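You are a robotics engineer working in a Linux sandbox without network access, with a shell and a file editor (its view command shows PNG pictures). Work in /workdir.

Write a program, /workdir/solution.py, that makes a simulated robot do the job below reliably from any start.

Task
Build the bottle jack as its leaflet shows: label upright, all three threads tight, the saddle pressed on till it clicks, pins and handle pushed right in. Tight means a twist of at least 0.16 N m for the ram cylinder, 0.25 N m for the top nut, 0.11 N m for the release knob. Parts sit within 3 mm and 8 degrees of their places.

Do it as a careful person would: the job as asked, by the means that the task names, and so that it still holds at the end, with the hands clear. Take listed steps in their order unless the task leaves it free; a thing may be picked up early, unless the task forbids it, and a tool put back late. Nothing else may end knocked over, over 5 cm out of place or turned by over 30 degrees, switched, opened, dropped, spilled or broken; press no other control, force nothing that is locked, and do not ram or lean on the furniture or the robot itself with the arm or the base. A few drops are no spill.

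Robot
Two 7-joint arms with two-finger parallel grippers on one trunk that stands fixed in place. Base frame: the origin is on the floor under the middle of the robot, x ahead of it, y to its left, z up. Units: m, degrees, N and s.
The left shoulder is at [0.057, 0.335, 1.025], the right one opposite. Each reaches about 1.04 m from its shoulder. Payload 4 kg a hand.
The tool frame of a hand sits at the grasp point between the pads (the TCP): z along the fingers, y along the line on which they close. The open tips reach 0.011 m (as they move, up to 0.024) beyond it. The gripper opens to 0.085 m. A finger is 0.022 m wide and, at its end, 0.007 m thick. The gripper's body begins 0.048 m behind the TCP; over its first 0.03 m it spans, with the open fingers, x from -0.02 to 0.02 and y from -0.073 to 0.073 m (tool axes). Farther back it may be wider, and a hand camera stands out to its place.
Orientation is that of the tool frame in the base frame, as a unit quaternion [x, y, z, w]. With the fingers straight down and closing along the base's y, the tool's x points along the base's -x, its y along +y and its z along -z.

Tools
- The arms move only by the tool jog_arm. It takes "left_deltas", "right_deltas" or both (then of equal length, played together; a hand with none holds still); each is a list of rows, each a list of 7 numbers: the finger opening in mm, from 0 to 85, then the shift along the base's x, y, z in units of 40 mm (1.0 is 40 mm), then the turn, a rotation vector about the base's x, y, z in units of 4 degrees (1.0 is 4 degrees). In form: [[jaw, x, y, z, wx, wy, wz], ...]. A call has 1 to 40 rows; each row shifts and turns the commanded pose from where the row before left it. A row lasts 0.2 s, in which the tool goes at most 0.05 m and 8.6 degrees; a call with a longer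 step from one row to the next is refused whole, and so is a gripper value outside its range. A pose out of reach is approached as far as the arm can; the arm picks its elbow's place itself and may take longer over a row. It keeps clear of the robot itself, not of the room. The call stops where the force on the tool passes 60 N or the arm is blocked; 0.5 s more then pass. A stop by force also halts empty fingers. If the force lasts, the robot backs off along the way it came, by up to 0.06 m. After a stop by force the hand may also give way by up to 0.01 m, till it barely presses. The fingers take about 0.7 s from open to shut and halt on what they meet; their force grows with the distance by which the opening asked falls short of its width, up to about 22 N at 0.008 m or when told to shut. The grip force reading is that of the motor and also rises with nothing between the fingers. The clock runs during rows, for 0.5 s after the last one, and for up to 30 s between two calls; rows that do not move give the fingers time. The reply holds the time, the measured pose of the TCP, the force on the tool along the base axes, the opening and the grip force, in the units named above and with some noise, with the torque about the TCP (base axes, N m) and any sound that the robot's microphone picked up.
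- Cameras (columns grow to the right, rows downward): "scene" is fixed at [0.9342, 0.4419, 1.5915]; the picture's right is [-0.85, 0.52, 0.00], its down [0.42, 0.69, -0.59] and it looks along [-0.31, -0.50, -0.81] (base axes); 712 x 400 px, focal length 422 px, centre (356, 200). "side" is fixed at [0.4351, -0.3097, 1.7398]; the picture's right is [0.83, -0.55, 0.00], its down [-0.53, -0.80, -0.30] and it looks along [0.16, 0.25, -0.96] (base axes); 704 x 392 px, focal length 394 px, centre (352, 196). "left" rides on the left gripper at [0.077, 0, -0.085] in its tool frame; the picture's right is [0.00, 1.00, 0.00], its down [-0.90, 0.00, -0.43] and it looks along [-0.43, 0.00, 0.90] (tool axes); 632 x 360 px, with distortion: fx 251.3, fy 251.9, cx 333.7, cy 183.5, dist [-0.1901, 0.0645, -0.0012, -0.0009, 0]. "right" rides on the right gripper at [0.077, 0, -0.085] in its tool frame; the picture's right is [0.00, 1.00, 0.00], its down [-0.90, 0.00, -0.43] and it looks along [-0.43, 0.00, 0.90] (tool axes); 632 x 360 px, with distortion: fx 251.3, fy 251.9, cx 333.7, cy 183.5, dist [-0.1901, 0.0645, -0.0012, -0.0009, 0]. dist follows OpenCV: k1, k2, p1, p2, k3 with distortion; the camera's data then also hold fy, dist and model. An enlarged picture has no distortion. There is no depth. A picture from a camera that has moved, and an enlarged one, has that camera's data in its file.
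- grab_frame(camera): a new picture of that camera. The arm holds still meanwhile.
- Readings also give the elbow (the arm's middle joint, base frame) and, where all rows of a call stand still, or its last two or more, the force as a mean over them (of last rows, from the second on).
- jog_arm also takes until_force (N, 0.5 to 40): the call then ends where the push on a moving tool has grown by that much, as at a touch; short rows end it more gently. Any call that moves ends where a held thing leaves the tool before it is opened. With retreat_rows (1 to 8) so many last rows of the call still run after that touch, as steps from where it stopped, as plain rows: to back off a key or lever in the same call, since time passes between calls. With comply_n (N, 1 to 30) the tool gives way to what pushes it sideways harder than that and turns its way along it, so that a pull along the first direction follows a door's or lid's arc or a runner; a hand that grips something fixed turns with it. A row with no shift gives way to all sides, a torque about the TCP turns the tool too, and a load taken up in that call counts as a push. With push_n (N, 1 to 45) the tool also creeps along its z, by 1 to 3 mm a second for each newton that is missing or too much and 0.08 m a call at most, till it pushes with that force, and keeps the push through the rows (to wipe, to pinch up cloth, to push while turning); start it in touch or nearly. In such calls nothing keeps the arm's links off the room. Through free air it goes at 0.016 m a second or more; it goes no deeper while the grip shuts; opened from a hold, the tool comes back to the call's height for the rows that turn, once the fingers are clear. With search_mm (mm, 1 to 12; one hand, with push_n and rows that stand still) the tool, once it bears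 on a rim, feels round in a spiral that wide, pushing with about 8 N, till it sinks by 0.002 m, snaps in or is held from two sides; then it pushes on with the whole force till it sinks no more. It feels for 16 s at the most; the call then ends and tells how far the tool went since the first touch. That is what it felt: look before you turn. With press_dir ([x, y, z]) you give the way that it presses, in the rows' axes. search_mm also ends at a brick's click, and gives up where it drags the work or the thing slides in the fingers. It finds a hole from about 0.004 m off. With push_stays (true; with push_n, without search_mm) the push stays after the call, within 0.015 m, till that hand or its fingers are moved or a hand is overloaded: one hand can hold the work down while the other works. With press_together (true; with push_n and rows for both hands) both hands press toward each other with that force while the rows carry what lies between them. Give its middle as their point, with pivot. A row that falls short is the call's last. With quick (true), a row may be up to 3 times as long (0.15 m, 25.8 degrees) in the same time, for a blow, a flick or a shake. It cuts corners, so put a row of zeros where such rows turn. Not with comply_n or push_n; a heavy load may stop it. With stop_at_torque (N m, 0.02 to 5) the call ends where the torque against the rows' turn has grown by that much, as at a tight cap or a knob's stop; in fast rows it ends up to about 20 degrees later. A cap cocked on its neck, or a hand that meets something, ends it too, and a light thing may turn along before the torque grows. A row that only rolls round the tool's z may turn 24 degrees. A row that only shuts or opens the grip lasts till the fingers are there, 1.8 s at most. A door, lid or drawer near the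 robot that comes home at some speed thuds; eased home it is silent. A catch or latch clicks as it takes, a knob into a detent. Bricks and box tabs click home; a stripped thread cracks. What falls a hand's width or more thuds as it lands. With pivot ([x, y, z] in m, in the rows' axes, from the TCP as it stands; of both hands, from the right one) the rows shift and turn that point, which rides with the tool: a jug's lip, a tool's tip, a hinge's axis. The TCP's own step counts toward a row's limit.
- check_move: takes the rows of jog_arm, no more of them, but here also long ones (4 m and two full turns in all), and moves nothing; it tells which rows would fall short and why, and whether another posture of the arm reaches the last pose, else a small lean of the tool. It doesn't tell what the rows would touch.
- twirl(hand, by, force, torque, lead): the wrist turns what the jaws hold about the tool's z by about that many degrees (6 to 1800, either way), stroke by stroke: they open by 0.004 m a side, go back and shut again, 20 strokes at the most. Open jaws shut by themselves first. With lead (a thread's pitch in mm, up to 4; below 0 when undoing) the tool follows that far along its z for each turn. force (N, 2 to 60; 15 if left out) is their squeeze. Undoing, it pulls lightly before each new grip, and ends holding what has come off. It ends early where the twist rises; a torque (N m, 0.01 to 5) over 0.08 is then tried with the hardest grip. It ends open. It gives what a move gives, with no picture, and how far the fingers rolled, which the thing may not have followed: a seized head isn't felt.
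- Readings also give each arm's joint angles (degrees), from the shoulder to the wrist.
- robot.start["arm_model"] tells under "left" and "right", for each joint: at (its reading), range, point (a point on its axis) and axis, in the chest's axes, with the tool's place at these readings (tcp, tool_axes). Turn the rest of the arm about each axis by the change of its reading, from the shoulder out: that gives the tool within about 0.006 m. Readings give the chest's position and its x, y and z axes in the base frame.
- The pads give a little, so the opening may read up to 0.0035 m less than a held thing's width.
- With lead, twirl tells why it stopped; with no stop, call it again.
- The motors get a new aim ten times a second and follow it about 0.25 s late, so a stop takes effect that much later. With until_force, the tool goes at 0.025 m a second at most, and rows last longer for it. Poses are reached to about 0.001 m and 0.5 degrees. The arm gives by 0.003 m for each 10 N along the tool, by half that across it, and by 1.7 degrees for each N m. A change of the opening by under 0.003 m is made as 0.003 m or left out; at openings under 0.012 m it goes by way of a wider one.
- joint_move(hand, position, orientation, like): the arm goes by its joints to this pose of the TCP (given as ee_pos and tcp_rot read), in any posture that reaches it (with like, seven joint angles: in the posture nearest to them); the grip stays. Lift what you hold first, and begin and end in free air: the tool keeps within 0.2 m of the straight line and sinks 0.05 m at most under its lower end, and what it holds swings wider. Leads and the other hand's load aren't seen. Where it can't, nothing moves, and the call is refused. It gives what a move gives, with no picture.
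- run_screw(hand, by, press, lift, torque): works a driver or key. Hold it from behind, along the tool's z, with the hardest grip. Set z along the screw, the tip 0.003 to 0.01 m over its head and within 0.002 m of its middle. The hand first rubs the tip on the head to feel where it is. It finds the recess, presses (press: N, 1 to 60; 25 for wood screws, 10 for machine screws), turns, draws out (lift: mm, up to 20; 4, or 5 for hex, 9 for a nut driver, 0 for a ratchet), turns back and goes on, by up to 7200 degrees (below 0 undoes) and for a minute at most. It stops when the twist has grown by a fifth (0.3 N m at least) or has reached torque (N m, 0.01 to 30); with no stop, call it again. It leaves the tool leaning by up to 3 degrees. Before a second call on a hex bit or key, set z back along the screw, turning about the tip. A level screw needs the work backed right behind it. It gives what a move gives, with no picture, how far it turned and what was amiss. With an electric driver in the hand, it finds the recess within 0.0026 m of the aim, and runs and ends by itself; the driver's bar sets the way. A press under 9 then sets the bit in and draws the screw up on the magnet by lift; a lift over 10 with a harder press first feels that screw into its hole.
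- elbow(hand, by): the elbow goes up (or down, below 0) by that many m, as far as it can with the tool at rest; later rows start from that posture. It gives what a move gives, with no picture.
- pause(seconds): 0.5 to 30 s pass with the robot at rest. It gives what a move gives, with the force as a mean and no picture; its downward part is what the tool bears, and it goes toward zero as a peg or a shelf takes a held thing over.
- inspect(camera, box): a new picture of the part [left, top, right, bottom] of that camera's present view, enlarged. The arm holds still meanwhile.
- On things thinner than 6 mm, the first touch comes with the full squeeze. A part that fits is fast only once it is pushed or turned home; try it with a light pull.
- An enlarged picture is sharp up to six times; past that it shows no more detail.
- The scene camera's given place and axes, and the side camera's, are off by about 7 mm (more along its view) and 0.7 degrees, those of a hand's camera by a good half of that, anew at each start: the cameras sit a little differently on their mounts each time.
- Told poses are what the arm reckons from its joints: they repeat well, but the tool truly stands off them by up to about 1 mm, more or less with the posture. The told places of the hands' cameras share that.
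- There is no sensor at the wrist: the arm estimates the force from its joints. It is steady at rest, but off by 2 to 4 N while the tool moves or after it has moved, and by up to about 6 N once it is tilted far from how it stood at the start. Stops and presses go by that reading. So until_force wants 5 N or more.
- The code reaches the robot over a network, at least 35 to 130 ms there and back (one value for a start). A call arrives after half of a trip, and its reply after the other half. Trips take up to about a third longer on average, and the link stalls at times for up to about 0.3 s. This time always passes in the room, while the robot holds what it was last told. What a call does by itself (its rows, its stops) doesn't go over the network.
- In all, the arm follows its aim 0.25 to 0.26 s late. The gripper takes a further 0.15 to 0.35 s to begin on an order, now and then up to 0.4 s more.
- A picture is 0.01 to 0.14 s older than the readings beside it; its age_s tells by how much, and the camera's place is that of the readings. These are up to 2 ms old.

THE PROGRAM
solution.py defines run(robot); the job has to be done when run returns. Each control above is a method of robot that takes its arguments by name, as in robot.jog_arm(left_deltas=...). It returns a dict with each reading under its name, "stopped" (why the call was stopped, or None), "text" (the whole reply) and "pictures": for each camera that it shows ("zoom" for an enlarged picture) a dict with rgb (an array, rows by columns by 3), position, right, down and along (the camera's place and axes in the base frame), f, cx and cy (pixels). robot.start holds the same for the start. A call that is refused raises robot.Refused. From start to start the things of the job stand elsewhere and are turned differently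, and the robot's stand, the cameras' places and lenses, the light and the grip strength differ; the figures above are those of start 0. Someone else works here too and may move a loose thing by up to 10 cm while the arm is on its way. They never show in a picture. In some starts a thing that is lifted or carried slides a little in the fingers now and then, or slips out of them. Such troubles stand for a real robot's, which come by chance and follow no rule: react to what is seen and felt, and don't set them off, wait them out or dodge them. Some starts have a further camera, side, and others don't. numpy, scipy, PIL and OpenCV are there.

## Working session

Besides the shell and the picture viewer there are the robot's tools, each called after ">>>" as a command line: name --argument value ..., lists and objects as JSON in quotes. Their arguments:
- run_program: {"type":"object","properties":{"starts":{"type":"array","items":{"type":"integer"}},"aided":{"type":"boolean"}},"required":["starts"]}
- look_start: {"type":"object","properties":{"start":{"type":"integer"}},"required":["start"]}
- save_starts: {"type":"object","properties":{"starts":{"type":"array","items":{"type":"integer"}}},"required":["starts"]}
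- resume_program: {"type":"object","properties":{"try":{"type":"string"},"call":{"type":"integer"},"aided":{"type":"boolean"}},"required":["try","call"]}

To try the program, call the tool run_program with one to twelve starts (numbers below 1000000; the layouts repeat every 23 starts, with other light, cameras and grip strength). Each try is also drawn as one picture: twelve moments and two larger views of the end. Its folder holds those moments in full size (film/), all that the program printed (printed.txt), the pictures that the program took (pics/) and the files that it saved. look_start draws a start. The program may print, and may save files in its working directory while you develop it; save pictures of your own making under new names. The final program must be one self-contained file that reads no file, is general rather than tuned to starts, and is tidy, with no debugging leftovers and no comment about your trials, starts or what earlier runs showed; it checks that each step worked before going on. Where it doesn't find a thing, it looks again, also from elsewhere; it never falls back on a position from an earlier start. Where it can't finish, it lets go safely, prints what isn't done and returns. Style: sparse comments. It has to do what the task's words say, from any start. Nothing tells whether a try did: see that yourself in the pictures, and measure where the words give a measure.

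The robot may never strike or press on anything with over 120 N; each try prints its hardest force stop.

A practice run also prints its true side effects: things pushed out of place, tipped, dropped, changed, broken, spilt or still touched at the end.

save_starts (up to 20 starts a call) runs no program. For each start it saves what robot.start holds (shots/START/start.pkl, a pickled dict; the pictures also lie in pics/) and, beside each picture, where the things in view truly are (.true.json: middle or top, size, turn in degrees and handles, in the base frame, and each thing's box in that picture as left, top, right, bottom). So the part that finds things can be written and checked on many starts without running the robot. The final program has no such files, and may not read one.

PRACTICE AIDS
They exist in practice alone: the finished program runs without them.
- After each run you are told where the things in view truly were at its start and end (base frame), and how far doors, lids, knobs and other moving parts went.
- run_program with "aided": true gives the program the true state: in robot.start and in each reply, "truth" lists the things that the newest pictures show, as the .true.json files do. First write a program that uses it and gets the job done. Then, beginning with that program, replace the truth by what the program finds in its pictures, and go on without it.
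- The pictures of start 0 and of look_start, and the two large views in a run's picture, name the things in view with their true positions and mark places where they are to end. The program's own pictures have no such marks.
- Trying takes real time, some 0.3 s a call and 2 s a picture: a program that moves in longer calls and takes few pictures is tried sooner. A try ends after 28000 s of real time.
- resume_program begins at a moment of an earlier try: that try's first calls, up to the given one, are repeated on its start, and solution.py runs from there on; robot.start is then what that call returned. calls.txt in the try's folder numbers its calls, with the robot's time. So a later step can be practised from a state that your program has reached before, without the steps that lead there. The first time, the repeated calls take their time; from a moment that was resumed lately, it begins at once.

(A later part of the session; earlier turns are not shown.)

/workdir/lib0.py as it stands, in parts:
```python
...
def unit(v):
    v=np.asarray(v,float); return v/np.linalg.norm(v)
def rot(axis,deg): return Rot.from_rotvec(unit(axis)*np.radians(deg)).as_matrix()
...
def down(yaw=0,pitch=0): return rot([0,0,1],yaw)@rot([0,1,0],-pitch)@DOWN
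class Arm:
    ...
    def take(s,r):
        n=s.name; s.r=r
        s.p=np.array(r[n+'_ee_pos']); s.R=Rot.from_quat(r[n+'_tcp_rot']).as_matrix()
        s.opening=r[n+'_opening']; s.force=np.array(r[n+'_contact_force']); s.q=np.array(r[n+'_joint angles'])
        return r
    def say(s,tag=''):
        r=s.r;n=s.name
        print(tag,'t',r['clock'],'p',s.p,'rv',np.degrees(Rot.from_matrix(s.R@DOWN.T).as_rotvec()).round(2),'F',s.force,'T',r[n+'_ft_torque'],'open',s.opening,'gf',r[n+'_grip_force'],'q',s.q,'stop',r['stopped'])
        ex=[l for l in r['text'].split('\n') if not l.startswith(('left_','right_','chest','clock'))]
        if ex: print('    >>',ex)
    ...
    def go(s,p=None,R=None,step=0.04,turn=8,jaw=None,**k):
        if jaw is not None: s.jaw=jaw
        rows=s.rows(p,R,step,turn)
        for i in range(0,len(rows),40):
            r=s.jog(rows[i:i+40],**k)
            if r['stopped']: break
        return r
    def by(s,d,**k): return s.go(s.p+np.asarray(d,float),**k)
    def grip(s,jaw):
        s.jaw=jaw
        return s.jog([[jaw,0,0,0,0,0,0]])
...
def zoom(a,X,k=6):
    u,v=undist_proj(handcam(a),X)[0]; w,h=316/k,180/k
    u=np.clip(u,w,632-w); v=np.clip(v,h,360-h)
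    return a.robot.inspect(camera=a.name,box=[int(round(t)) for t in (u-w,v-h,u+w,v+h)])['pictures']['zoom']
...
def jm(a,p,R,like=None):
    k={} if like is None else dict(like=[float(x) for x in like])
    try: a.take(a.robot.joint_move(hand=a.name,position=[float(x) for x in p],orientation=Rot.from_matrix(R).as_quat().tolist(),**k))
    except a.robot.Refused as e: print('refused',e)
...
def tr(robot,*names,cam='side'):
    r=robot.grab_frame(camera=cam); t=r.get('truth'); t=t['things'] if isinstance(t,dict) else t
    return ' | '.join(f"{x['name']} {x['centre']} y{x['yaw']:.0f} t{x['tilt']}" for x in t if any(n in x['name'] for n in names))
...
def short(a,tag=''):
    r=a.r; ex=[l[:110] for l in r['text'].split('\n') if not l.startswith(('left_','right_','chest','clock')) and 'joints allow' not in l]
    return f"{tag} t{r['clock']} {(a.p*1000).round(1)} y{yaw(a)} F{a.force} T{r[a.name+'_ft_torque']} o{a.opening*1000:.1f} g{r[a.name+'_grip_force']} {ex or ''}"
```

```bash
cd /workdir; cat src/20_vision.py; cat tools/dev.py
```

```text
# ---------------------------------------------------------------- pictures

def camera_pose(picture):
    return frame(picture["position"], picture["down"], picture["along"])


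class View:
    """An undistorted picture with its camera's pose and the solids that stand in its way."""

    def __init__(self, picture, T, screens=()):
        self.rgb = picture["rgb"]
        self.f, self.centre = picture["f"], np.array([picture["cx"], picture["cy"]]) - 0.5
        self.T, self.screens = T, list(screens)
        self.size = np.array(self.rgb.shape[1::-1])
        self.levels = {}

    @property
    def eye(self):
        return self.T[:3, 3]

    def project(self, points):
        c = (points - self.eye) @ self.T[:3, :3]
        depth = np.maximum(c[..., 2], 0.01)
        return c[..., :2] / depth[..., None] * self.f + self.centre, depth

    def inside(self, uv, border=3):
        return ((uv > border) & (uv < self.size - 1 - border)).all(-1)

    def on_plane(self, uv, z):
        ray = np.c_[(np.asarray(uv) - self.centre) / self.f, np.ones(len(uv))] @ self.T[:3, :3].T
        return self.eye + ray * ((z - self.eye[2]) / np.minimum(ray[:, 2], -1e-3))[:, None]

    def colours(self, points):
        uv = self.project(points)[0].astype(np.float32)
        return cv2.remap(self.rgb, uv[None], None, cv2.INTER_LINEAR, borderMode=cv2.BORDER_REPLICATE)[0].astype(float)

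    def slopes(self, level):
        """Slopes of log brightness in each colour at half size per level, in units of the picture's grain."""
        if level not in self.levels:
            image = self.rgb.astype(np.float32)
            for _ in range(level):
                image = cv2.pyrDown(image)
            image = np.log(cv2.GaussianBlur(image, (0, 0), 0.6 if level else 1.0) + 30)
            gx, gy = (cv2.Sobel(image, cv2.CV_32F, k, 1 - k, scale=0.125) for k in (1, 0))
            grain = max(np.percentile(np.sqrt((gx * gx + gy * gy).sum(2)), 35), 0.003)
            self.levels[level] = gx / grain, gy / grain
        return self.levels[level]

    def lay(self, T, edges):
        """Where the edges fall in the picture: points, normals, depths and weights, and which fall inside."""
        at = apply(T, edges.at)
        uv, depth = self.project(at)
        tangent = self.project(at + edges.along @ T[:3, :3].T * 1e-4)[0] - uv
        foreshortening = np.minimum(np.linalg.norm(tangent, axis=1) * depth / self.f / 1e-4, 1)
        normal = unit(tangent)[:, ::-1] * (1, -1)
        return uv, normal, depth, edges.weight * foreshortening, self.inside(uv) & (depth > 0.02)

    def search(self, uv, normal, spread):
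        """The offset along each normal to the edge that the picture shows near it, and how sure that is."""
        level = int(np.clip(np.log2(max(spread, 1) / 1.8), 0, 3))
        scale = 2 ** level
        spread = max(spread / scale, 1.1)
        steps = np.arange(-int(2.5 * spread) - 2, int(2.5 * spread) + 3)
        line = uv[:, None] / scale + normal[:, None] * steps[:, None]
        tangent = (normal[:, ::-1] * (1, -1))[:, None]
        gx, gy = (sum(cv2.remap(g, (line + k * tangent).astype(np.float32), None, cv2.INTER_LINEAR)
                      for k in (-1.5, 0, 1.5)) / 3 for g in self.slopes(level))
        nx, ny = normal[:, None, None, 0], normal[:, None, None, 1]
        across = np.linalg.norm(gx * nx + gy * ny, axis=2)
        lengthwise = np.linalg.norm(gy * nx - gx * ny, axis=2)[:, 1:-1]
        a, b, c = across[:, :-2], across[:, 1:-1], across[:, 2:]
        offset = steps[1:-1] + np.clip(0.5 * (c - a) / np.maximum(2 * b - a - c, 1e-6), -0.5, 0.5)
        clean = np.maximum(b - 1.5 * lengthwise, 0) * (b >= a) * (b > c)
        strength = clean ** 2 / (clean ** 2 + 9)
        near = strength * np.exp(-0.5 * (offset / spread) ** 2)
        pull = near * np.sqrt(clean)
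        return scale * (pull * offset).sum(1) / (pull.sum(1) + 1e-9), near.max(1)


Fit = namedtuple("Fit", "T score length doubt")
COARSE = (4, 2.5, 1.5, 0.8, 0.45, 0.3)
FINE = (1.5, 0.8, 0.45, 0.3)


def match(view, T, edges, spread):
    """For each edge sample: how a small motion of the shape shifts it, how far off it is, its weight and sureness."""
    uv, normal, depth, weight, inside = view.lay(T, edges)
    if inside.sum() < 4:
        return np.zeros((0, 6)), np.zeros(0), np.zeros(0), np.zeros(0)
    uv, normal, depth, weight, at = (a[inside] for a in (uv, normal, depth, weight, edges.at))
    offset, sure = view.search(uv, normal, spread * view.f / np.median(depth))
    pull = np.c_[normal, -(normal * (uv - view.centre)).sum(1) / view.f] @ view.T[:3, :3].T @ T[:3, :3]
    return np.c_[pull, np.cross(at, pull)], offset * depth / view.f, weight, sure


def solve(measure, T, give, spreads):
    """Moves T, held to its start by give, till the matches that measure(T, spread) lists agree."""
    start, stiffness = T, np.diag(1 / np.maximum(give, 1e-6) ** 2)
    for spread in np.repeat(spreads, 3) * MM:
        J, off, weight, sure = map(np.concatenate, zip(*measure(T, spread)))
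        w = weight * sure / (6 * MM * spread ** 2)
        H = J.T @ (J * w[:, None]) + stiffness
        T = T @ from_twist(np.linalg.solve(H, J.T @ (w * off) - stiffness @ twist_of(inv(start) @ T)))
    score = float(weight @ sure / (weight.sum() + 5 * MM))
    return Fit(T, score, float(weight.sum()), np.sqrt(np.diag(np.linalg.inv(H))))


def fit(shape, T, views, give, others=(), spreads=COARSE):
    shown = {}

    def measure(T, spread):
        if spread not in shown:
            shown[spread] = [shape.seen(T, v.eye, [*v.screens, *others]) for v in views]
        return [match(v, T, edges, spread) for v, edges in zip(views, shown[spread])]
    return solve(measure, T, give, spreads)

import sys,glob,pickle,numpy as np
from PIL import Image,ImageDraw
np.set_printoptions(precision=3, suppress=True, linewidth=200)
for f in sorted(glob.glob('/workdir/src/[0-8]*.py')): exec(compile(open(f).read(),f,'exec'))
def overlay(view,items,k=1,crop=None,text=''):
    im=Image.fromarray(view.rgb).resize((view.size[0]*k,view.size[1]*k),Image.BICUBIC); d=ImageDraw.Draw(im)
    for it in items:
        T,e=it[1],it[0]
        if isinstance(e,Shape): e=e.seen(T,view.eye,view.screens+list(it[2] if len(it)>2 else []))
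        uv=(view.project(apply(T,e.at))[0]+0.5)*k
        for u,v in uv: d.rectangle([u-1,v-1,u,v],fill=(0,255,0))
    if crop: im=im.crop([c*k for c in crop])
    if view.size[0]==632: im=im.rotate(180)
    ImageDraw.Draw(im).text((3,3),text,fill=(255,255,0))
    return im
def sheet(ims,nc=3,out='/tmp/m.png',scale=1):
    w=max(i.size[0] for i in ims); h=max(i.size[1] for i in ims)
    W=Image.new('RGB',(w*nc,h*((len(ims)+nc-1)//nc)))
    for j,im in enumerate(ims): W.paste(im,((j%nc)*w,(j//nc)*h))
    if scale!=1: W=W.resize((int(W.size[0]*scale),int(W.size[1]*scale)),Image.LANCZOS)
    W.save(out)
def show(T): return f"{(pos(T)*1000).round(2)} rv {np.degrees(rotvec(T)).round(2)}"
from scipy.optimize import least_squares
def toolpose(pic): return camera_pose(pic)@inv(MOUNT)
def mkview(e,D=None):
    D=EYE if D is None else D
    tool=toolpose(e['pic']); pads,body=gripper(int(round(e['w']*1000)))
    v=View(e['pic'],tool@D@MOUNT,[s.moved(tool) for s in pads+body[:-3]]); v.tool=tool
    return v
import builtins
def dimfit(build,P,free,T,views,give,cam=False,spreads=(2,1.2,.7,.4,.25,.2),others=(),eps=0.3,D=None,quiet=False):
    """free dims + pose (+ camera correction) + per-picture shift"""
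    P=dict(P); D=EYE.copy() if D is None else D; T0=T.copy(); P0=dict(P)
    groups={}; gi=[groups.setdefault(tuple(np.round(pos(v.tool),3)),len(groups)) for v in views]
    E=np.zeros((len(groups),3))
    for sp in np.repeat(spreads,2):
        sh=build(**P); rows=[]; rhs=[]; ws=[]
        dd=[]
        for k in free:
            for h in (0.003,-0.003):
                s2=build(**{**P,k:P[k]+h})
                if len(s2.at)==len(sh.at): break
            dd.append((s2.at-sh.at)/h)
        index={tuple(a):i for i,a in enumerate(np.c_[sh.at,sh.along])}
        n=6+len(free)+6+3*len(groups); sc=[]
        for v,g in zip(views,gi):
            if cam: v.T=v.tool@D@MOUNT
            base=v.T.copy(); v.T=shift(E[g])@v.T
            e=sh.seen(T,v.eye,[*v.screens,*others]); ins=v.lay(T,e)[4]
            J,off,w,sure=match(v,T,e,sp*MM); v.T=base
            if not len(off): continue
            ids=np.array([index[tuple(a)] for a in np.c_[e.at,e.along][ins]])
            A=np.zeros((len(off),n)); A[:,:6]=J
            for j,d in enumerate(dd): A[:,6+j]=(J[:,:3]*d[ids]).sum(1)
            if cam:
                M=inv(v.tool@D)@T; pl=J[:,:3]@M[:3,:3].T; at=apply(M,e.at[ins]); A[:,6+len(free):12+len(free)]=-np.c_[pl,np.cross(at,pl)]
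            A[:,12+len(free)+3*g:15+len(free)+3*g]=-J[:,:3]@T[:3,:3].T
            rows.append(A); rhs.append(off); ws.append(w*sure/(6*MM*(sp*MM)**2)); sc.append(w@sure/w.sum())
        A=np.vstack(rows); b=np.concatenate(rhs); w=np.concatenate(ws)
        pr=1/np.r_[np.maximum(give,1e-6),[3.]*len(free),slack(4,4,4,.5,.5,.5),[eps*MM]*E.size]**2
        x0=np.r_[twist_of(inv(T0)@T),[P[k]-P0[k] for k in free],twist_of(D),E.ravel()]
        H=A.T@(A*w[:,None])+np.diag(pr); x=np.linalg.solve(H,A.T@(w*b)-pr*x0)
        T=T@from_twist(x[:6])
        for j,k in enumerate(free): P[k]+=x[6+j]
        if cam: D=D@from_twist(x[6+len(free):12+len(free)])
        E+=x[12+len(free):].reshape(-1,3)
    sd=np.sqrt(np.diag(np.linalg.inv(H)))
    if not quiet:
        print('T',show(T),'score',np.round(sc,2)); print('  ',' '.join(f"{k}={P[k]:.2f}({sd[6+j]:.2f})" for j,k in enumerate(free)))
        if cam: print('D',show(D),'\nE',(E*1000).round(2).tolist())
    return P,T,D
def sift_calib(es,eps=0.25):
    sift=cv2.SIFT_create(contrastThreshold=0.008,enable_precise_upscale=True); F=[]; groups={}
    for e in es:
        v=mkview(e); g=cv2.cvtColor(v.rgb,cv2.COLOR_RGB2GRAY)
        k,d=sift.detectAndCompute(g,None); uv=np.array([p.pt for p in k]); sz=np.array([p.size for p in k])
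        ray=unit(np.c_[(uv-v.centre)/v.f,np.ones(len(uv))])
        ok=~hidden(v.eye+ray@v.T[:3,:3].T*0.3,v.eye,v.screens)&(sz/v.f<0.02)
        d=np.sqrt(d/d.sum(1,keepdims=True))
        F.append((groups.setdefault(tuple(np.round(pos(v.tool),3)),len(groups)),v.tool,ray[ok]@MOUNT[:3,:3].T,d[ok]))
    M=[]
    for i,a in enumerate(F):
        for b in F[:i]:
            if a[0]==b[0]: continue
            s=a[3]@b[3].T; j=s.argmax(1); o=np.sort(s,1); good=(np.sqrt(2-2*o[:,-1].clip(0,1))<0.8*np.sqrt(2-2*o[:,-2].clip(0,1)))&(s.argmax(0)[j]==np.arange(len(j)))
            for k in np.flatnonzero(good): M.append((a[0],b[0],a[1],b[1],a[2][k],b[2][j[k]]))
    ga,gb,Ta,Tb,ra,rb=map(np.array,zip(*M)); n=len(groups)
    def res(x,full=False):
        D=from_twist(x[:6]); E=x[6:].reshape(-1,3); c=apply(D,pos(MOUNT))
        def f(T,r,g): return T[:,:3,:3]@c+T[:,:3,3]+E[g], np.einsum('nij,nj->ni',T[:,:3,:3],r@D[:3,:3].T)
        (oa,da),(ob,db)=f(Ta,ra,ga),f(Tb,rb,gb); nn=unit(np.cross(da,db))
        r=((oa-ob)*nn).sum(1)
        if full:
            t=(np.cross(ob-oa,db)*nn).sum(1)/np.linalg.norm(np.cross(da,db),axis=1); return r,oa+da*t[:,None]
        return r
    x=np.zeros(6+3*n); pr=np.r_[slack(4,4,4,.5,.5,.5),[eps*MM]*(3*n)]
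    for s in (6,3,1.5,.7,.4,.25,.2,.2):
        r,Pt=res(x,True); w=((Pt[:,2]>0.72)&(Pt[:,2]<1.05))/(1+(r/(s*MM))**2)/(s*MM)
        o=least_squares(lambda x:np.r_[res(x)*w,x/pr],x,x_scale=pr); x=o.x
    r,Pt=res(x,True); inl=abs(r)<0.5*MM
    sd=np.sqrt(np.diag(np.linalg.inv(o.jac.T@o.jac)))
    print('matches',len(r),'inl',inl.sum(),'rms',r[inl].std()*1000,'D',show(from_twist(x[:6])),'sd',sd[:3]*1000,np.degrees(sd[3:6])); print('E',(x[6:]*1000).round(2).reshape(-1,3).tolist())
    z=Pt[inl][:,2]; print('z hist',[(round(b,4),c) for c,b in zip(*np.histogram(z,np.arange(.73,.765,.001))) if c>8])
    return from_twist(x[:6])
def rectify(v,T,ext,ppm=8,grid=5,text=''):
    """picture of the plane z=0 of T; ext=(x0,x1,y0,y1) mm; x to the right, y up"""
    x0,x1,y0,y1=ext; xs=x0+(np.arange(int((x1-x0)*ppm))+.5)/ppm; ys=y1-(np.arange(int((y1-y0)*ppm))+.5)/ppm
    G=np.stack([*np.meshgrid(xs,ys),np.zeros((len(ys),len(xs)))],-1)*MM
    uv=v.project(apply(T,G))[0].astype(np.float32)
    im=Image.fromarray(cv2.remap(v.rgb,uv,None,cv2.INTER_CUBIC)); d=ImageDraw.Draw(im)
    for x in np.arange(np.ceil(x0/grid)*grid,x1,grid):
        for y in np.arange(np.ceil(y0/grid)*grid,y1,grid):
            u,w=(x-x0)*ppm-.5,(y1-y)*ppm-.5; d.line([u-2,w,u+2,w],fill=(0,255,0)); d.line([u,w-2,u,w+2],fill=(0,255,0))
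        if x%(2*grid)==0: d.text(((x-x0)*ppm-5,im.size[1]-11),f'{x:.0f}',fill=(0,255,255))
    for y in np.arange(np.ceil(y0/grid/2)*grid*2,y1,grid*2): d.text((1,(y1-y)*ppm-6),f'{y:.0f}',fill=(0,255,255))
    d.text((25,2),text,fill=(255,255,0))
    return im
def sweep(views,T,rs,zs,n=72):
    a=np.arange(n)*2*np.pi/n; R,Zs,A=np.meshgrid(rs,zs,a); acc=np.zeros(R.shape[:2]); cnt=np.zeros(R.shape[:2])
    P=apply(T,np.stack([R*np.cos(A),R*np.sin(A),Zs],-1)*MM); Tn=np.stack([-np.sin(A),np.cos(A),0*A],-1)@T[:3,:3].T
    for v in views:
        uv=v.project(P)[0]; t=unit(v.project(P+Tn*1e-4)[0]-uv); ins=v.inside(uv)
        m=uv.reshape(len(zs),-1,2).astype(np.float32)
        gx,gy=(cv2.remap(g,m,None,cv2.INTER_LINEAR).reshape(*R.shape,3) for g in v.slopes(0))
        ac=np.linalg.norm(gx*t[...,1:]-gy*t[...,:1],axis=-1); al=np.linalg.norm(gx*t[...,:1]+gy*t[...,1:],axis=-1)
        s=np.sqrt(np.maximum(ac-4*al,0)); acc+=(s*ins).sum(-1); cnt+=ins.sum(-1)
    return acc/np.maximum(cnt,20)
def profile(views,T,rr,zr,search=2,ppm=12,text='',top=10):
    from scipy.ndimage import maximum_filter
    rs=np.arange(*rr,0.4); zs=np.arange(*zr,0.5)
    for st in ((search/2,search/4,.2,.1) if search else ()):
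        c=[(np.sort(sweep(views,T@mm(x*st,y*st),rs,zs,36).ravel())[-6:].mean(),x,y) for x in(-1,0,1) for y in(-1,0,1)]
        _,x,y=max(c); T=T@mm(x*st,y*st)
    rs=np.arange(*rr,0.1); zs=np.arange(*zr,0.2); S=sweep(views,T,rs,zs)
    pk=np.argwhere((S==maximum_filter(S,(7,7)))&(S>0.4*S.max())); pk=sorted(pk,key=lambda p:-S[tuple(p)])[:top]
    print(text,(pos(T)*1000).round(2),' '.join(f"({rs[j]:.1f},{zs[i]:.1f}):{S[i,j]:.1f}" for i,j in sorted(pk,key=lambda p:-p[1])))
    im=cv2.applyColorMap((S[::-1]/S.max()*255).astype(np.uint8),cv2.COLORMAP_INFERNO)[...,::-1]
    im=Image.fromarray(im).resize((int((rr[1]-rr[0])*ppm),int((zr[1]-zr[0])*ppm)),Image.BILINEAR); d=ImageDraw.Draw(im)
    for r in range(int(np.ceil(rr[0]/5)*5),int(rr[1]),5):
        d.text(((r-rr[0])*ppm,im.size[1]-11),str(r),fill=(0,255,255))
        for z in range(int(np.ceil(zr[0]/5)*5),int(zr[1]),5): d.point(((r-rr[0])*ppm,(zr[1]-z)*ppm),fill=(0,255,0)); d.text((0,(zr[1]-z)*ppm-5),str(z),fill=(0,255,255))
    d.text((25,2),text,fill=(255,255,0))
    return im
```

```bash
cd /workdir; ls runs/019_start14; sed -n 100,140p runs/019_start14/calls.txt | cut -c1-200; ls /tmp/*.py; cat /tmp/e.py; cat tools/pr.sh tools/zm.py
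```

```text
calls.txt
film
film.png
pics
printed.txt
solution.py
100 249.4 s jog_arm
101 249.5 s grab_frame
102 249.7 s inspect
103 250.7 s jog_arm
104 250.8 s grab_frame
105 251.0 s inspect
106 252.4 s jog_arm
107 255.4 s jog_arm
108 256.6 s jog_arm
109 269.8 s joint_move
110 271.2 s jog_arm
111 273.0 s jog_arm
112 273.1 s inspect
113 275.8 s jog_arm
114 276.0 s grab_frame
115 278.8 s jog_arm
116 278.9 s grab_frame
117 291.1 s joint_move
118 291.3 s grab_frame
119 292.5 s jog_arm
120 292.6 s grab_frame
121 292.7 s inspect
/tmp/a.py
/tmp/e.py
/tmp/t.py
def run(robot):
    A=Arm(robot,'right'); L=Arm(robot,'left'); log=[]
    A.take(robot.elbow(hand='right',by=0.2)); L.go([0.4,0.4,1.05])
    C=np.array([0.706,-0.113,0.756]); a=rot([0,0,1],-48)@[1,0,0]
    for s in (-1,1):
        X=C+a*s*0.053
        for off in (0,0.09):
            R=down(42-90*0,0)@rot([0,1,0],0); R=rot([0,0,1],-138)@down(0,-15)
            R=down(-138,0)
            cam=X+a*s*off+[0,0,0.19]+R@[0.03,0,0]
            A.go(cam-R@[0.077,0,-0.085]+[0,0,0.1],R);A.go(cam-R@[0.077,0,-0.085],R); p=zoom(A,X,6); log.append(dict(tag='cyl',w=A.opening,pic=p)); A.by([0,0,0.1])
    A.go([0.56,-0.1,1.0],down(0,0)); A.go([0.6,-0.1,0.93],down(0,35))
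    for y in (0.04,-0.06): zoom(A,[0.9,y,0.92],3)
    pickle.dump(log,open('log.pkl','wb'))
f=$(ls -d /workdir/runs/*_start* | tail -1)
cut -c1-${1:-260} $f/printed.txt | sed -E 's/stopped in row ([0-9]+) \((left|right) hand\): the /r\1 /; s/; the commanded pose[^]]*\]/]/; s/force on the tool changed by as much as was asked/touch/; s/stopped: the twist at the wrist//'
import sys,glob
from PIL import Image, ImageDraw
run=sorted(glob.glob('runs/*_start*'))[-1] if sys.argv[1]=='-' else glob.glob(f'runs/{sys.argv[1]}_*')[0]
fs=[f for f in sorted(glob.glob(run+'/pics/*.png')) if not f.split('/')[-1].startswith('000') and ('side' not in f or len(sys.argv)>4)]
if len(sys.argv)>2: fs=eval('fs['+sys.argv[2]+']')
nc=int(sys.argv[3]) if len(sys.argv)>3 else 3
W=Image.new('RGB',(632*nc,360*((len(fs)+nc-1)//nc)))
for j,f in enumerate(fs):
    im=Image.open(f).convert('RGB')
    im=im.rotate(180) if im.size[0]==632 else im.resize((632,360))
    ImageDraw.Draw(im).text((3,3),f.split('/')[-1],fill=(255,255,0))
    W.paste(im,((j%nc)*632,(j//nc)*360))
W.save('/tmp/m.png'); print(run,len(fs))
```

View /workdir/start0/pics/000_scene.png

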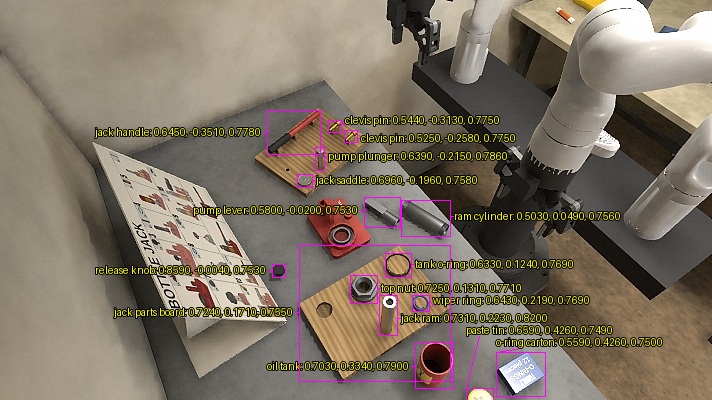

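```bash
cd /workdir; sed -n 94,200p runs/019_start14/solution.py; echo ------; sed -n 94,200p runs/020_start14/solution.py; cut -c1-220 runs/019_start14/printed.txt | tail -12;  cut -c1-220 runs/020_start14/printed.txt | tail -30
```

```text
def run(robot):
    A=Arm(robot,'right'); L=Arm(robot,'left')
    O=np.array([0.598,-0.0055,0.74])
    c=np.array([0.530,0.159,0.769])
    for k in range(3):
        L.go([c[0],c[1],0.780],step=0.005,jaw=66)
        L.grip(55.2); print(short(L,'grip'),tr(robot,'o-ring'))
        L.by([0,0,0.015],step=0.004); print(short(L,'up'),tr(robot,'o-ring'))
        L.by([0,0,0.045],step=0.01); print(short(L,'up'),tr(robot,'o-ring')); zoom(L,L.p-[0,0,.015],3)
        if L.r['left_grip_force']>0.25: break
    L.by([0,0,0.06]); L.go([O[0],O[1],0.9]); L.go([O[0],O[1],0.80]); print(short(L,'over'),tr(robot,'o-ring')); zoom(L,O+[0,0,.035],3)
    L.go([O[0],O[1],0.7925],step=0.003); print(short(L,'low'),tr(robot,'o-ring')); zoom(L,O+[0,0,.035],3)
    L.grip(62); print(short(L,'open'),tr(robot,'o-ring')); zoom(L,O+[0,0,.035],3)
    L.by([0,0,0.06]); print(tr(robot,'o-ring','base')); zoom(L,O+[0,0,.025],4)
    L.by([0,0,0.12]); L.go([0.42,0.35,1.0],down(0))
    C=np.array([0.706,-0.113,0.756]); a=rot([0,0,1],-48)@[1,0,0]; Z=np.array([0,0,1.])
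    z=unit(a-Z); x=unit(a+Z); R=np.c_[x,np.cross(z,x),z]
    p=C-a*0.004-z*0.0145
    A.grip(50); jm(A,p+[0,0,0.15],R); A.say('above')
    A.go(p+[0,0,0.03],R); A.go(p,R,step=0.01,until_force=8); print(short(A,'at')); zoom(A,C,2)
    A.grip(0); print(short(A,'grip'),tr(robot,'cyl'))
    A.by([0,0,0.2],step=0.02); print(short(A,'up'),tr(robot,'cyl'))
    R=down(0,45); z=R[:,2]; p=O+[0,0,0.030+0.059+0.004]-z*0.0145
    jm(A,p+[0,0,0.08],R); A.say('over'); print(tr(robot,'cyl'))
    A.go(p+[0,0,0.008],R); print(short(A,'near'),tr(robot,'cyl','base')); zoom(A,O+[0,0,.035],3)
------
def run(robot):
    A=Arm(robot,'right'); L=Arm(robot,'left'); A.jaw=0
    O=np.array([0.598,-0.0055,0.74])
    A.by([0,0,-0.025],step=0.002,until_force=7); print(short(A,'touch'),tr(robot,'cyl'))
    A.grip(50); print(short(A,'open'),tr(robot,'cyl','base'))
    A.by(-A.R[:,2]*0.08); A.by([0,0,0.08])
    A.go([O[0],O[1],0.97],down(20)); zoom(A,O+[0,0,.14],4)
    A.go([O[0],O[1],0.74+0.135]); A.say('top')
    for i in range(4):
        A.take(robot.twirl(hand='right',by=720,force=15,torque=0.24,lead=1.5)); print(short(A,'twirl'),tr(robot,'cyl','base'))
        if 'twist' in A.r['text']: break
    for tq in (0.16,0.24,0.3,0.4):
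        A.take(robot.twirl(hand='right',by=60,force=15,torque=tq,lead=1.5)); print(short(A,tq),tr(robot,'cyl','base'))
    A.jaw=50; A.by([0,0,0.1]); zoom(A,O+[0,0,.1],3)
up t242.2 [529.3 158.3 840. ] y90.0 F[-0.4 -0.1 -0.8] T[-0.23, 0.02, -0.01] o55.7 g0.8  tank o-ring [0.529, 0.159, 0.831] y-90 t2
over t246.4 [597.7  -5.  801. ] y90.0 F[0.7 2.1 1.2] T[-0.58, 0.24, -0.06] o55.7 g0.4  tank o-ring [0.597, -0.004, 0.784] y-90 t2
low t247.9 [597.4  -6.  792.3] y90.0 F[ 0.6  2.4 -0.2] T[-0.6, 0.22, 0.06] o55.7 g0.7  tank o-ring [0.597, -0.005, 0.775] y-90 t2
open t249.4 [597.4  -6.  792.6] y90.0 F[ 0.6  2.3 -0.1] T[-0.59, 0.21, 0.05] o62.7 g0.1  tank o-ring [0.597, -0.005, 0.761] y-90 t0
tank o-ring [0.597, -0.005, 0.761] y-90 t0 | jack base [0.588, -0.039, 0.788] y-90 t0
above t 269.8 [ 0.6962 -0.1025  0.9162] [-51.6  22.9 123.8] F [-2.  -0.4 -2.4] T [-0.2, -0.56, 0.11] o 0.0496 q [ 54.1  57.6  36.8  62.2  16.5  60.1 -89.6] el [0.275, -0.044, 1.2471] 
at t273.0 [ 696.5 -102.7  766. ] y132.0 F[ 0.7  1.2 -1.1] T[-0.25, 0.01, 0.08] o49.6 g0.1 
grip t275.8 [ 696.1 -102.6  765.6] y131.8 F[-1.   1.6 -1.8] T[-0.41, -0.25, -0.02] o31.6 g34.8  ram cylinder [0.706, -0.112, 0.757] y-121 t90
up t278.8 [ 696.5 -102.3  966.3] y131.9 F[-0.4  2.  -6. ] T[-0.48, -0.3, -0.11] o31.6 g34.4  ram cylinder [0.706, -0.113, 0.957] y-121 t90
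over t 291.1 [ 0.5881 -0.0052  0.9245] [  0.  -45.   -0.1] F [ 0.   0.8 -2.4] T [-0.03, 0.02, 0.03] o 0.0316 q [ 39.5  34.5 -10.  103.   80.9  36.7  67.3] el [0.2469, -0.1832, 1.372] 
ram cylinder [0.597, -0.005, 0.909] y177 t180
near t292.5 [587.5  -5.4 850.5] y-0.1 F[ 0.2  1.6 -1.1] T[-0.32, 0.14, 0.05] o31.6 g34.7  ram cylinder [0.597, -0.005, 0.834] y177 t180 | jack base [0.588, -0.039, 0.788] y-90 t0
touch t296.3 [587.4  -5.7 829.5] y0.4 F[-1.   1.5  4.7] T[-0.3, 0.05, 0.1] o31.6 g34.8  ram cylinder [0.597, -0.005, 0.815] y180 t180
open t298.1 [587.5  -5.6 829.7] y0.4 F[0.1 2.3 0.4] T[-0.28, -0.13, 0.08] o50.4 g0.0  ram cylinder [0.597, -0.006, 0.815] y180 t180 | jack base [0.588, -0.039, 0.788] y-90 t0
top t 304.1 [ 0.5977 -0.0062  0.875 ] [ 0.2 -0.1 20. ] F [ 0.5  1.6 -1.3] T [-0.26, -0.09, 0.07] o 0.0504 q [ 13.6  59.1 -46.7  56.3  39.6  78.  148.2] el [0.4101, -0.2529, 1.2451] 
twirl t356.0 [597.2  -7.2 875. ] y-160.0 F[ 0.7  0.3 -1. ] T[-0.09, -0.03, -0.04] o47.3 g0.0 ['fingers rolled: 720.0', 'strokes: 5'] ram cylinder [0.598, -0.006, 0.815] y-174 t180 | jack base [0.588, -0.04, 0.788] y-90 t
twirl t417.6 [597.3  -6.2 874.2] y-160.4 F[ 0.4 -0.9 -1.5] T[-0.15, 0.0, -0.1] o47.3 g0.0 ['fingers rolled: 720.0', 'strokes: 6'] ram cylinder [0.597, -0.006, 0.815] y-175 t180 | jack base [0.588, -0.04, 0.788] y-90 t0
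twirl t480.7 [598.7  -7.1 873.5] y-161.0 F[ 0.3  0.  -1.2] T[-0.1, 0.08, -0.06] o47.3 g0.0 ['fingers rolled: 720.0', 'strokes: 6'] ram cylinder [0.598, -0.005, 0.815] y-175 t180 | jack base [0.588, -0.04, 0.788] y-90 t0
twirl t542.6 [599.1  -7.  873. ] y-161.5 F[-1.7 -0.8 -0.8] T[0.05, -0.27, -0.04] o47.3 g0.0 ['fingers rolled: 720.0', 'strokes: 6'] ram cylinder [0.598, -0.006, 0.815] y-176 t180 | jack base [0.587, -0.04, 0.788] y-90 t0
0.16 t549.4 [599.2  -6.7 873. ] y138.5 F[-0.2  0.5 -0.9] T[-0.22, -0.06, -0.07] o47.3 g0.0 ['fingers rolled: 60.0', 'strokes: 1'] ram cylinder [0.597, -0.006, 0.815] y124 t180 | jack base [0.587, -0.04, 0.788] y-90 t0
0.24 t556.3 [599.4  -5.9 873.2] y78.6 F[ 1.1  0.4 -1.7] T[-0.1, 0.23, 0.07] o47.3 g0.0 ['fingers rolled: 60.0', 'strokes: 1'] ram cylinder [0.598, -0.005, 0.815] y64 t180 | jack base [0.587, -0.04, 0.788] y-90 t0
0.3 t570.1 [598.6  -5.4 873.5] y79.8 F[ 1.1  0.4 -1.1] T[-0.19, 0.08, -0.15] o47.3 g0.1 ['fingers rolled: 60.0', 'strokes: 2'] ram cylinder [0.597, -0.005, 0.815] y4 t180 | jack base [0.587, -0.04, 0.788] y-90 t0
0.4 t584.0 [598.7  -5.4 873.2] y80.5 F[0.5 0.7 0.4] T[-0.16, 0.02, 0.05] o47.3 g0.1 ['fingers rolled: 60.0', 'strokes: 2'] ram cylinder [0.598, -0.005, 0.815] y-55 t180 | jack base [0.587, -0.04, 0.788] y-90 t0
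```

```bash
cd /workdir; cat > /tmp/e.py <<'E'
def run(robot):
    A=Arm(robot,'right'); L=Arm(robot,'left')
    O=np.array([0.598,-0.0055,0.74]); Z=np.array([0,0,1.])
    C=np.array([0.706,-0.113,0.756]); a=rot([0,0,1],132)@[1,0,0]
    t=np.radians(10); z=a*np.sin(t)-Z*np.cos(t); x=-(a*np.cos(t)+Z*np.sin(t))*-1
    x=unit(np.cross(np.cross(z,-a),z)); R=np.c_[x,np.cross(z,x),z]
    p=C-z*0.010
    A.grip(50); jm(A,p+[0,0,0.15],R); A.say('above')
    A.go(p+[0,0,0.03],R); A.go(p,R,step=0.01,until_force=8); print(short(A,'at'))
    A.grip(0); print(short(A,'grip'),tr(robot,'cyl'))
    A.by([0,0,0.2],step=0.02); print(short(A,'up'),tr(robot,'cyl'))
    Q=np.c_[a,np.cross(Z,a),Z]; h=rot([0,0,1],35)@[1,0,0]
    Q2=np.c_[-Z,np.cross(-h,-Z),-h]; R=Q2@Q.T@R; z=R[:,2]; print(R.round(2).tolist())
    p=O+[0,0,0.030+0.059]-z*0.010
    jm(A,p+[0,0,0.1],R); A.say('over'); print(tr(robot,'cyl'))
    A.go(p+[0,0,0.006],R); print(short(A,'near'),tr(robot,'cyl','base')); zoom(A,O+[0,0,.035],3)
    A.by([0,0,-0.025],step=0.002,until_force=7); print(short(A,'touch'),tr(robot,'cyl')); zoom(A,O+[0,0,.035],3)
    A.grip(50); print(short(A,'open'),tr(robot,'cyl','base')); zoom(A,O+[0,0,.035],3)
    A.by(-A.R[:,2]*0.06); A.by([0,0,0.12])
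    jm(A,[O[0],O[1],0.97],down(20)); zoom(A,O+[0,0,.14],4)
    A.go([O[0],O[1],0.74+0.135],down(20)); A.say('top')
    for i in range(6):
        A.take(robot.twirl(hand='right',by=540,force=15,torque=0.24,lead=1.5)); print(short(A,'twirl'),tr(robot,'cyl','base'))
        if 'twist' in A.r['text']: break
    for tq in (0.16,0.24,0.3):
        A.take(robot.twirl(hand='right',by=60,force=15,torque=tq,lead=1.5)); print(short(A,tq),tr(robot,'cyl','base'))
    A.jaw=50; A.by([0,0,0.1]); zoom(A,O+[0,0,.1],3)
E
cat lib0.py /tmp/e.py > solution.py
```

```text
(no output)
```

>>> resume_program --try "runs/019_start14" --call 107 --aided true

```text
start 14: the program ran to its end; ended at 439 s after 36 calls; force stops 0; side effects: none; picture: runs/022_start14/film.png
truly, at the start (base frame, m): tank o-ring middle [0.53, 0.159, 0.769], turned -90.0 degrees; oil tank middle [0.697, 0.04, 0.79], turned -44.0 degrees; jack ram middle [0.63, 0.255, 0.82], turned -90.0 degrees; wiper ring middle [0.542, 0.254, 0.769], turned -90.0 degrees; pump plunger middle [0.575, -0.228, 0.786], turned -92.0 degrees; pump lever middle [0.395, 0.041, 0.753], turned 146.0 degrees; clevis pin middle [0.453, -0.227, 0.775], turned -92.0 degrees; clevis pin middle [0.451, -0.285, 0.775], turned -92.0 degrees; jack handle middle [0.532, -0.357, 0.778], turned -2.0 degrees; ram cylinder middle [0.706, -0.113, 0.756], turned -48.0 degrees; top nut middle [0.47, -0.123, 0.753], turned -128.0 degrees; jack saddle middle [0.635, -0.23, 0.758], turned -92.0 degrees; release knob middle [0.62, -0.142, 0.753], turned 12.0 degrees; jack parts board middle [0.622, 0.203, 0.755], turned -90.0 degrees; jack parts board middle [0.534, -0.292, 0.759], turned -92.0 degrees; jack base middle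 [0.589, -0.04, 0.788], turned -90.0 degrees
truly, at the end (base frame, m): tank o-ring middle [0.598, -0.005, 0.761], turned -90.0 degrees; oil tank middle [0.697, 0.04, 0.79], turned -44.0 degrees; jack ram middle [0.63, 0.255, 0.82], turned -90.0 degrees; wiper ring middle [0.542, 0.254, 0.769], turned -90.0 degrees; pump plunger middle [0.575, -0.228, 0.786], turned -92.0 degrees; pump lever middle [0.395, 0.041, 0.753], turned 146.0 degrees; clevis pin middle [0.453, -0.227, 0.775], turned -92.0 degrees; clevis pin middle [0.451, -0.285, 0.775], turned -92.0 degrees; jack handle middle [0.532, -0.357, 0.778], turned -2.0 degrees; ram cylinder middle [0.598, -0.006, 0.815], turned -92.0 degrees; top nut middle [0.47, -0.123, 0.753], turned -128.0 degrees; jack saddle middle [0.635, -0.23, 0.758], turned -92.0 degrees; release knob middle [0.555, -0.049, 0.771], turned 70.0 degrees; jack base middle [0.588, -0.04, 0.788], turned -91.0 degrees; o-ring carton middle [0.459, 0.426, 0.75], turned -4.0 degrees; paste tin middle [0.559, 0.426, 0.749], turned -90.0 degrees
truly, parts that move: seal kit box inner wall turns from 90 (shut) to 0 (open) degrees: -0 at the start, -0 to -0 on the way, -0 at the end
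ved
over t 276.6 [ 0.706  -0.1144  0.9324] [ 11.4  -5.1 131.8] F [ 0.3  0.1 -3.9] T [0.02, -0.06, -0.03] o 0.0311 q [ 14.6  72.4  15.1   1.3 -24.3 110.7 -65. ] el [0.45, -0.2339, 1.15] ['right hand out of reach, approached as far as the arm can: row 9 (row 9: joint 4 at its end (1 is at the shoulder); short by 0.014 m and 0.0 degrees)']
ram cylinder [0.706, -0.113, 0.919] y-137 t90
near t281.7 [592.1 -15.1 844.1] y-137.9 F[ 0.6 -6.4 15.3] T[-1.37, 0.43, 0.19] o31.1 g34.4  ram cylinder [0.602, -0.007, 0.843] y-136 t1 | jack base [0.588, -0.04, 0.788] y-90 t0
touch t283.4 [591.2 -15.  843.6] y-135.3 F[-0.4  1.4  3.5] T[-0.73, 0.5, -0.01] o31.1 g35.0 ['stopped in row 4 (right hand): the force on the tool changed by as much as was asked; the commanded pose now l'] ram cylinder [0.602, -0.007, 0.843] y-136 t2
open t284.9 [592.5 -14.4 844.4] y-134.9 F[0.1 2.7 5.9] T[-0.69, 0.45, 0.04] o50.4 g0.1  ram cylinder [0.598, -0.005, 0.82] y-92 t0 | jack base [0.588, -0.039, 0.788] y-90 t0
top t 295.6 [ 0.5982 -0.0048  0.8752] [-0.5  0.  20.3] F [ 0.5  0.8 -0.3] T [-0.07, -0.07, 0.2] o 0.0504 q [ 54.1  62.1  63.4  57.8 127.9 -85.1  15.7] el [0.2869, -0.0321, 1.217] 
twirl t343.5 [598.8  -5.4 873.4] y19.9 F[ 0.5  0.5 -0.1] T[-0.14, -0.03, -0.02] o47.9 g0.1 ['fingers rolled: 540.0', 'strokes: 5'] ram cylinder [0.598, -0.006, 0.817] y90 t0 | jack base [0.588, -0.039, 0.788] y-91 t0
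twirl t399.4 [598.6  -5.5 871.2] y19.9 F[ 0.6 -0.2  0. ] T[0.01, -0.11, -0.07] o47.3 g0.1 ['fingers rolled: 530.0', 'strokes: 6', 'stopped: the twist at the wrist rose to the torque asked for'] ram cylinder [0.598, -0.006, 0.815] y-86 t0 | jack base [0.588, -0.04, 0.788] y-91 t0
0.16 t412.0 [599.   -5.4 871.4] y18.6 F[-0.3  1.  -0.2] T[-0.11, -0.08, -0.06] o47.3 g0.1 ['fingers rolled: 1.0', 'strokes: 2', 'stopped: the twist at the wrist rose to the torque asked for'] ram cylinder [0.598, -0.006, 0.815] y-87 t0 | jack base [0.588, -0.04, 0.788] y-91 t0
0.24 t424.5 [599.2  -5.5 871.7] y15.9 F[ 0.1 -0.3 -0.1] T[-0.03, -0.01, -0.04] o47.3 g0.1 ['fingers rolled: 2.0', 'strokes: 2', 'stopped: the twist at the wrist rose to the torque asked for'] ram cylinder [0.598, -0.006, 0.815] y-90 t0 | jack base [0.588, -0.04, 0.788] y-91 t0
0.3 t437.5 [599.3  -5.5 871.7] y12.5 F[-0.3  0.9  0. ] T[-0.26, -0.06, -0.05] o47.3 g0.0 ['fingers rolled: 1.0', 'strokes: 2', 'stopped: the twist at the wrist rose to the torque asked for'] ram cylinder [0.598, -0.006, 0.815] y-92 t0 | jack base [0.588, -0.04, 0.788] y-91 t0
```

```bash
cd /workdir; head -8 runs/022_start14/printed.txt | cut -c1-420; tail -3 runs/022_start14/calls.txt
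```

```text
above t 268.4 [ 0.7074 -0.1144  0.9159] [ 11.4  -5.5 131.9] F [-0.6  0.3  1.1] T [-0.3, -0.2, 0.1] o 0.0496 q [ 15.   69.1   7.6  12.3 -16.4 103.1 -62.8] el [0.4411, -0.2341, 1.1741] 
at t271.8 [ 706.6 -113.9  766.1] y132.3 F[ 0.6  0.3 -0.1] T[-0.18, 0.07, 0.25] o49.6 g0.1 
grip t273.8 [ 706.7 -113.9  766.3] y132.2 F[0.3 0.9 0.2] T[-0.28, 0.03, 0.22] o31.6 g34.3  ram cylinder [0.706, -0.113, 0.756] y-138 t90
up t276.6 [ 706.  -114.4  932.4] y132.2 F[ 0.3  0.1 -3.9] T[0.02, -0.06, -0.03] o31.1 g35.0 ['right hand out of reach, approached as far as the arm can: row 9 (row 9: joint 4 at its end (1 is at the shoul'] ram cylinder [0.706, -0.114, 0.919] y-137 t90
[[0.14, 0.57, 0.81], [0.1, -0.82, 0.56], [0.98, 0.0, -0.17]]
refused it found no way there; nothing moved
over t 276.6 [ 0.706  -0.1144  0.9324] [ 11.4  -5.1 131.8] F [ 0.3  0.1 -3.9] T [0.02, -0.06, -0.03] o 0.0311 q [ 14.6  72.4  15.1   1.3 -24.3 110.7 -65. ] el [0.45, -0.2339, 1.15] ['right hand out of reach, approached as far as the arm can: row 9 (row 9: joint 4 at its end (1 is at the shoulder); short by 0.014 m and 0.0 degrees)']
ram cylinder [0.706, -0.113, 0.919] y-137 t90
140 437.6 s grab_frame
141 438.8 s jog_arm
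142 439.0 s inspect
```

```bash
cd /workdir; cat > /tmp/e.py <<'E'
def run(robot):
    A=Arm(robot,'right'); L=Arm(robot,'left')
    O=np.array([0.598,-0.0055,0.74]); Z=np.array([0,0,1.])
    A.by([0,0,0.05]); A.go([0.42,-0.3,1.05],A.R); jm(A,[0.42,-0.3,1.05],down(0),like=[-9,18,-45,87,13,80,143])
    # tank
    C=np.array([0.697,0.04,0.79]); R=down(46+10,0)
    L.grip(75); L.go([0.6,0.1,0.98],R); L.go(C+[0,0,0.10],R); L.go(C+[0,0,0.045],R,until_force=8); print(short(L,'at'))
    L.grip(45); print(short(L,'grip'),tr(robot,'oil'))
    L.by([0,0,0.03],step=0.02); L.go([0.67,0.04,0.99]); print(short(L,'up'),tr(robot,'oil'))
    L.go(O+[0,0,0.134+0.095+0.015],down(10)); print(short(L,'over'),tr(robot,'oil')); zoom(L,O+[0,0,.134],2)
    L.go(O+[0,0,0.031+0.095+0.005],step=0.015,until_force=8); print(short(L,'near'),tr(robot,'oil')); zoom(L,O+[-.028,0,.031],4)
    L.by([0,0,-0.025],step=0.002,until_force=8); print(short(L,'touch'),tr(robot,'oil','o-ring','base')); zoom(L,O+[-.028,0,.031],4)
    L.grip(75); print(short(L,'open'),tr(robot,'oil','o-ring'))
    L.by([0,0,0.12]); zoom(L,O+[0,0,.1],2)
    # ram
    C=np.array([0.630,0.255,0.82]); R=down(0,30); z=R[:,2]
    L.grip(40); L.go(C+[0,0,0.17],R); L.go(C+[0,0,0.058]-z*0.012,R,step=0.02,until_force=8); print(short(L,'at'))
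    L.grip(0); print(short(L,'grip'),tr(robot,' ram'))
    L.by([0,0,0.03],step=0.01); L.by([0,0,0.11]); print(short(L,'up'),tr(robot,'jack ram'))
    p=O+[0,0,0.134+0.0745+0.058]-z*0.012
    L.go(p+[0,0,0.012],R); print(short(L,'over'),tr(robot,'jack ram','cyl')); zoom(L,O+[0,0,.134],4)
    L.by([0,0,-0.15],step=0.005,until_force=8); print(short(L,'down'),tr(robot,'jack ram','cyl')); zoom(L,O+[0,0,.134],3)
    L.grip(40); print(short(L,'open'),tr(robot,'jack ram'))
    L.by([0,0,0.1]); zoom(L,O+[0,0,.134],3)
E
cat lib0.py /tmp/e.py > solution.py
```

```text
(no output)
```

>>> resume_program --try "runs/022_start14" --call 141 --aided true

```text
start 14: the program ran to its end; ended at 460 s after 43 calls; force stops 0; side effects: none; picture: runs/023_start14/film.png
truly, at the start (base frame, m): tank o-ring middle [0.53, 0.159, 0.769], turned -90.0 degrees; oil tank middle [0.697, 0.04, 0.79], turned -44.0 degrees; jack ram middle [0.63, 0.255, 0.82], turned -90.0 degrees; wiper ring middle [0.542, 0.254, 0.769], turned -90.0 degrees; pump plunger middle [0.575, -0.228, 0.786], turned -92.0 degrees; pump lever middle [0.395, 0.041, 0.753], turned 146.0 degrees; clevis pin middle [0.453, -0.227, 0.775], turned -92.0 degrees; clevis pin middle [0.451, -0.285, 0.775], turned -92.0 degrees; jack handle middle [0.532, -0.357, 0.778], turned -2.0 degrees; ram cylinder middle [0.706, -0.113, 0.756], turned -48.0 degrees; top nut middle [0.47, -0.123, 0.753], turned -128.0 degrees; jack saddle middle [0.635, -0.23, 0.758], turned -92.0 degrees; release knob middle [0.62, -0.142, 0.753], turned 12.0 degrees; jack parts board middle [0.622, 0.203, 0.755], turned -90.0 degrees; jack parts board middle [0.534, -0.292, 0.759], turned -92.0 degrees; jack base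 middle [0.589, -0.04, 0.788], turned -90.0 degrees
truly, at the end (base frame, m): tank o-ring middle [0.643, -0.033, 0.761], turned -112.0 degrees; oil tank middle [0.522, 0.05, 0.768], turned -132.0 degrees; jack ram middle [0.598, -0.005, 0.83], turned -91.0 degrees; wiper ring middle [0.542, 0.254, 0.769], turned -90.0 degrees; pump plunger middle [0.575, -0.228, 0.786], turned -92.0 degrees; pump lever middle [0.395, 0.041, 0.753], turned 146.0 degrees; clevis pin middle [0.453, -0.227, 0.775], turned -92.0 degrees; clevis pin middle [0.451, -0.285, 0.775], turned -92.0 degrees; jack handle middle [0.532, -0.357, 0.778], turned -2.0 degrees; ram cylinder middle [0.643, -0.033, 0.819], turned 55.0 degrees; top nut middle [0.47, -0.123, 0.753], turned -128.0 degrees; jack saddle middle [0.635, -0.23, 0.758], turned -92.0 degrees; release knob middle [0.586, -0.058, 0.771], turned 48.0 degrees; jack base middle [0.621, -0.061, 0.788], turned -112.0 degrees; jack parts board middle [0.534, -0.292, 0.759], turned -92.0 degrees; jack parts board middle [0.622, 0.204, 0.755], turned -90.0 degrees
at t415.2 [697.2  39.5 836. ] y55.9 F[-0.7  1.1  1.4] T[-0.28, 0.11, -0.02] o75.6 g0.0 
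grip t416.6 [697.2  39.6 835.9] y55.9 F[-0.5  2.   1.4] T[-0.36, 0.18, -0.01] o55.2 g35.0  oil tank [0.697, 0.04, 0.79] y-44 t0
up t419.4 [669.6  40.3 989.5] y55.9 F[-0.3  2.  -4. ] T[-0.36, 0.22, 0.03] o55.2 g34.7  oil tank [0.67, 0.04, 0.944] y-44 t0
over t421.4 [598.8  -4.8 985.3] y10.2 F[-0.5  2.4 -3.4] T[-0.45, -0.05, -0.11] o55.2 g35.4  oil tank [0.599, -0.005, 0.94] y-90 t0
near t426.9 [598.1  -5.7 869.7] y10.4 F[-0.6  1.6 -1.3] T[-0.32, -0.06, 0.2] o55.2 g34.2  oil tank [0.598, -0.006, 0.824] y-90 t1
touch t429.0 [598.1  -6.3 866.9] y10.3 F[ 1.   0.6 -1.7] T[-0.15, 0.16, 0.16] o55.2 g34.3 ['stopped in row 6 (left hand): the force on the tool changed by as much as was asked; the commanded pose now li'] tank o-ring [0.643, -0.033, 0.761] y-112 t0 | oil tank [0.598, -0.006, 0.821] y-90 t0 | jack base [0.621, -0.061, 0.788] y-112 t0
open t430.7 [598.2  -6.5 867.3] y10.3 F[0.4 0.5 0.9] T[-0.17, 0.05, 0.12] o74.8 g0.0  tank o-ring [0.643, -0.033, 0.761] y-112 t0 | oil tank [0.522, 0.05, 0.768] y-132 t90
at t441.9 [624.4 255.8 887.6] y-0.2 F[ 0.2 -0.1  1.2] T[-0.2, 0.23, 0.12] o39.5 g0.1 
grip t443.4 [624.9 255.5 888.9] y-0.1 F[-1.5  0.4  3.6] T[-0.34, 0.23, -0.11] o24.1 g34.6  jack ram [0.63, 0.255, 0.821] y-90 t0
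up t446.3 [ 624.8  255.4 1027.7] y0.1 F[ 0.1  0.7 -5.5] T[-0.27, 0.11, -0.13] o24.1 g35.0  jack ram [0.631, 0.255, 0.959] y-90 t0
over t449.2 [ 592.4   -4.9 1031. ] y-0.1 F[-0.6  1.6 -5.7] T[-0.33, -0.11, -0.21] o24.1 g34.6  jack ram [0.599, -0.005, 0.962] y-91 t1 | ram cylinder [0.643, -0.033, 0.819] y55 t0
down t456.1 [592.7  -4.6 898.9] y-0.1 F[ 0.7  1.6 -1.3] T[-0.36, 0.17, 0.03] o24.1 g34.5 ['stopped in row 30 (left hand): the force on the tool changed by as much as was asked; the commanded pose now l'] jack ram [0.598, -0.005, 0.831] y-91 t0 | ram cylinder [0.643, -0.033, 0.819] y55 t0
open t458.4 [592.4  -5.5 897.9] y-0.1 F[0.5 2.  0.3] T[-0.44, 0.13, -0.06] o40.3 g0.1  jack ram [0.598, -0.005, 0.83] y-91 t0
```

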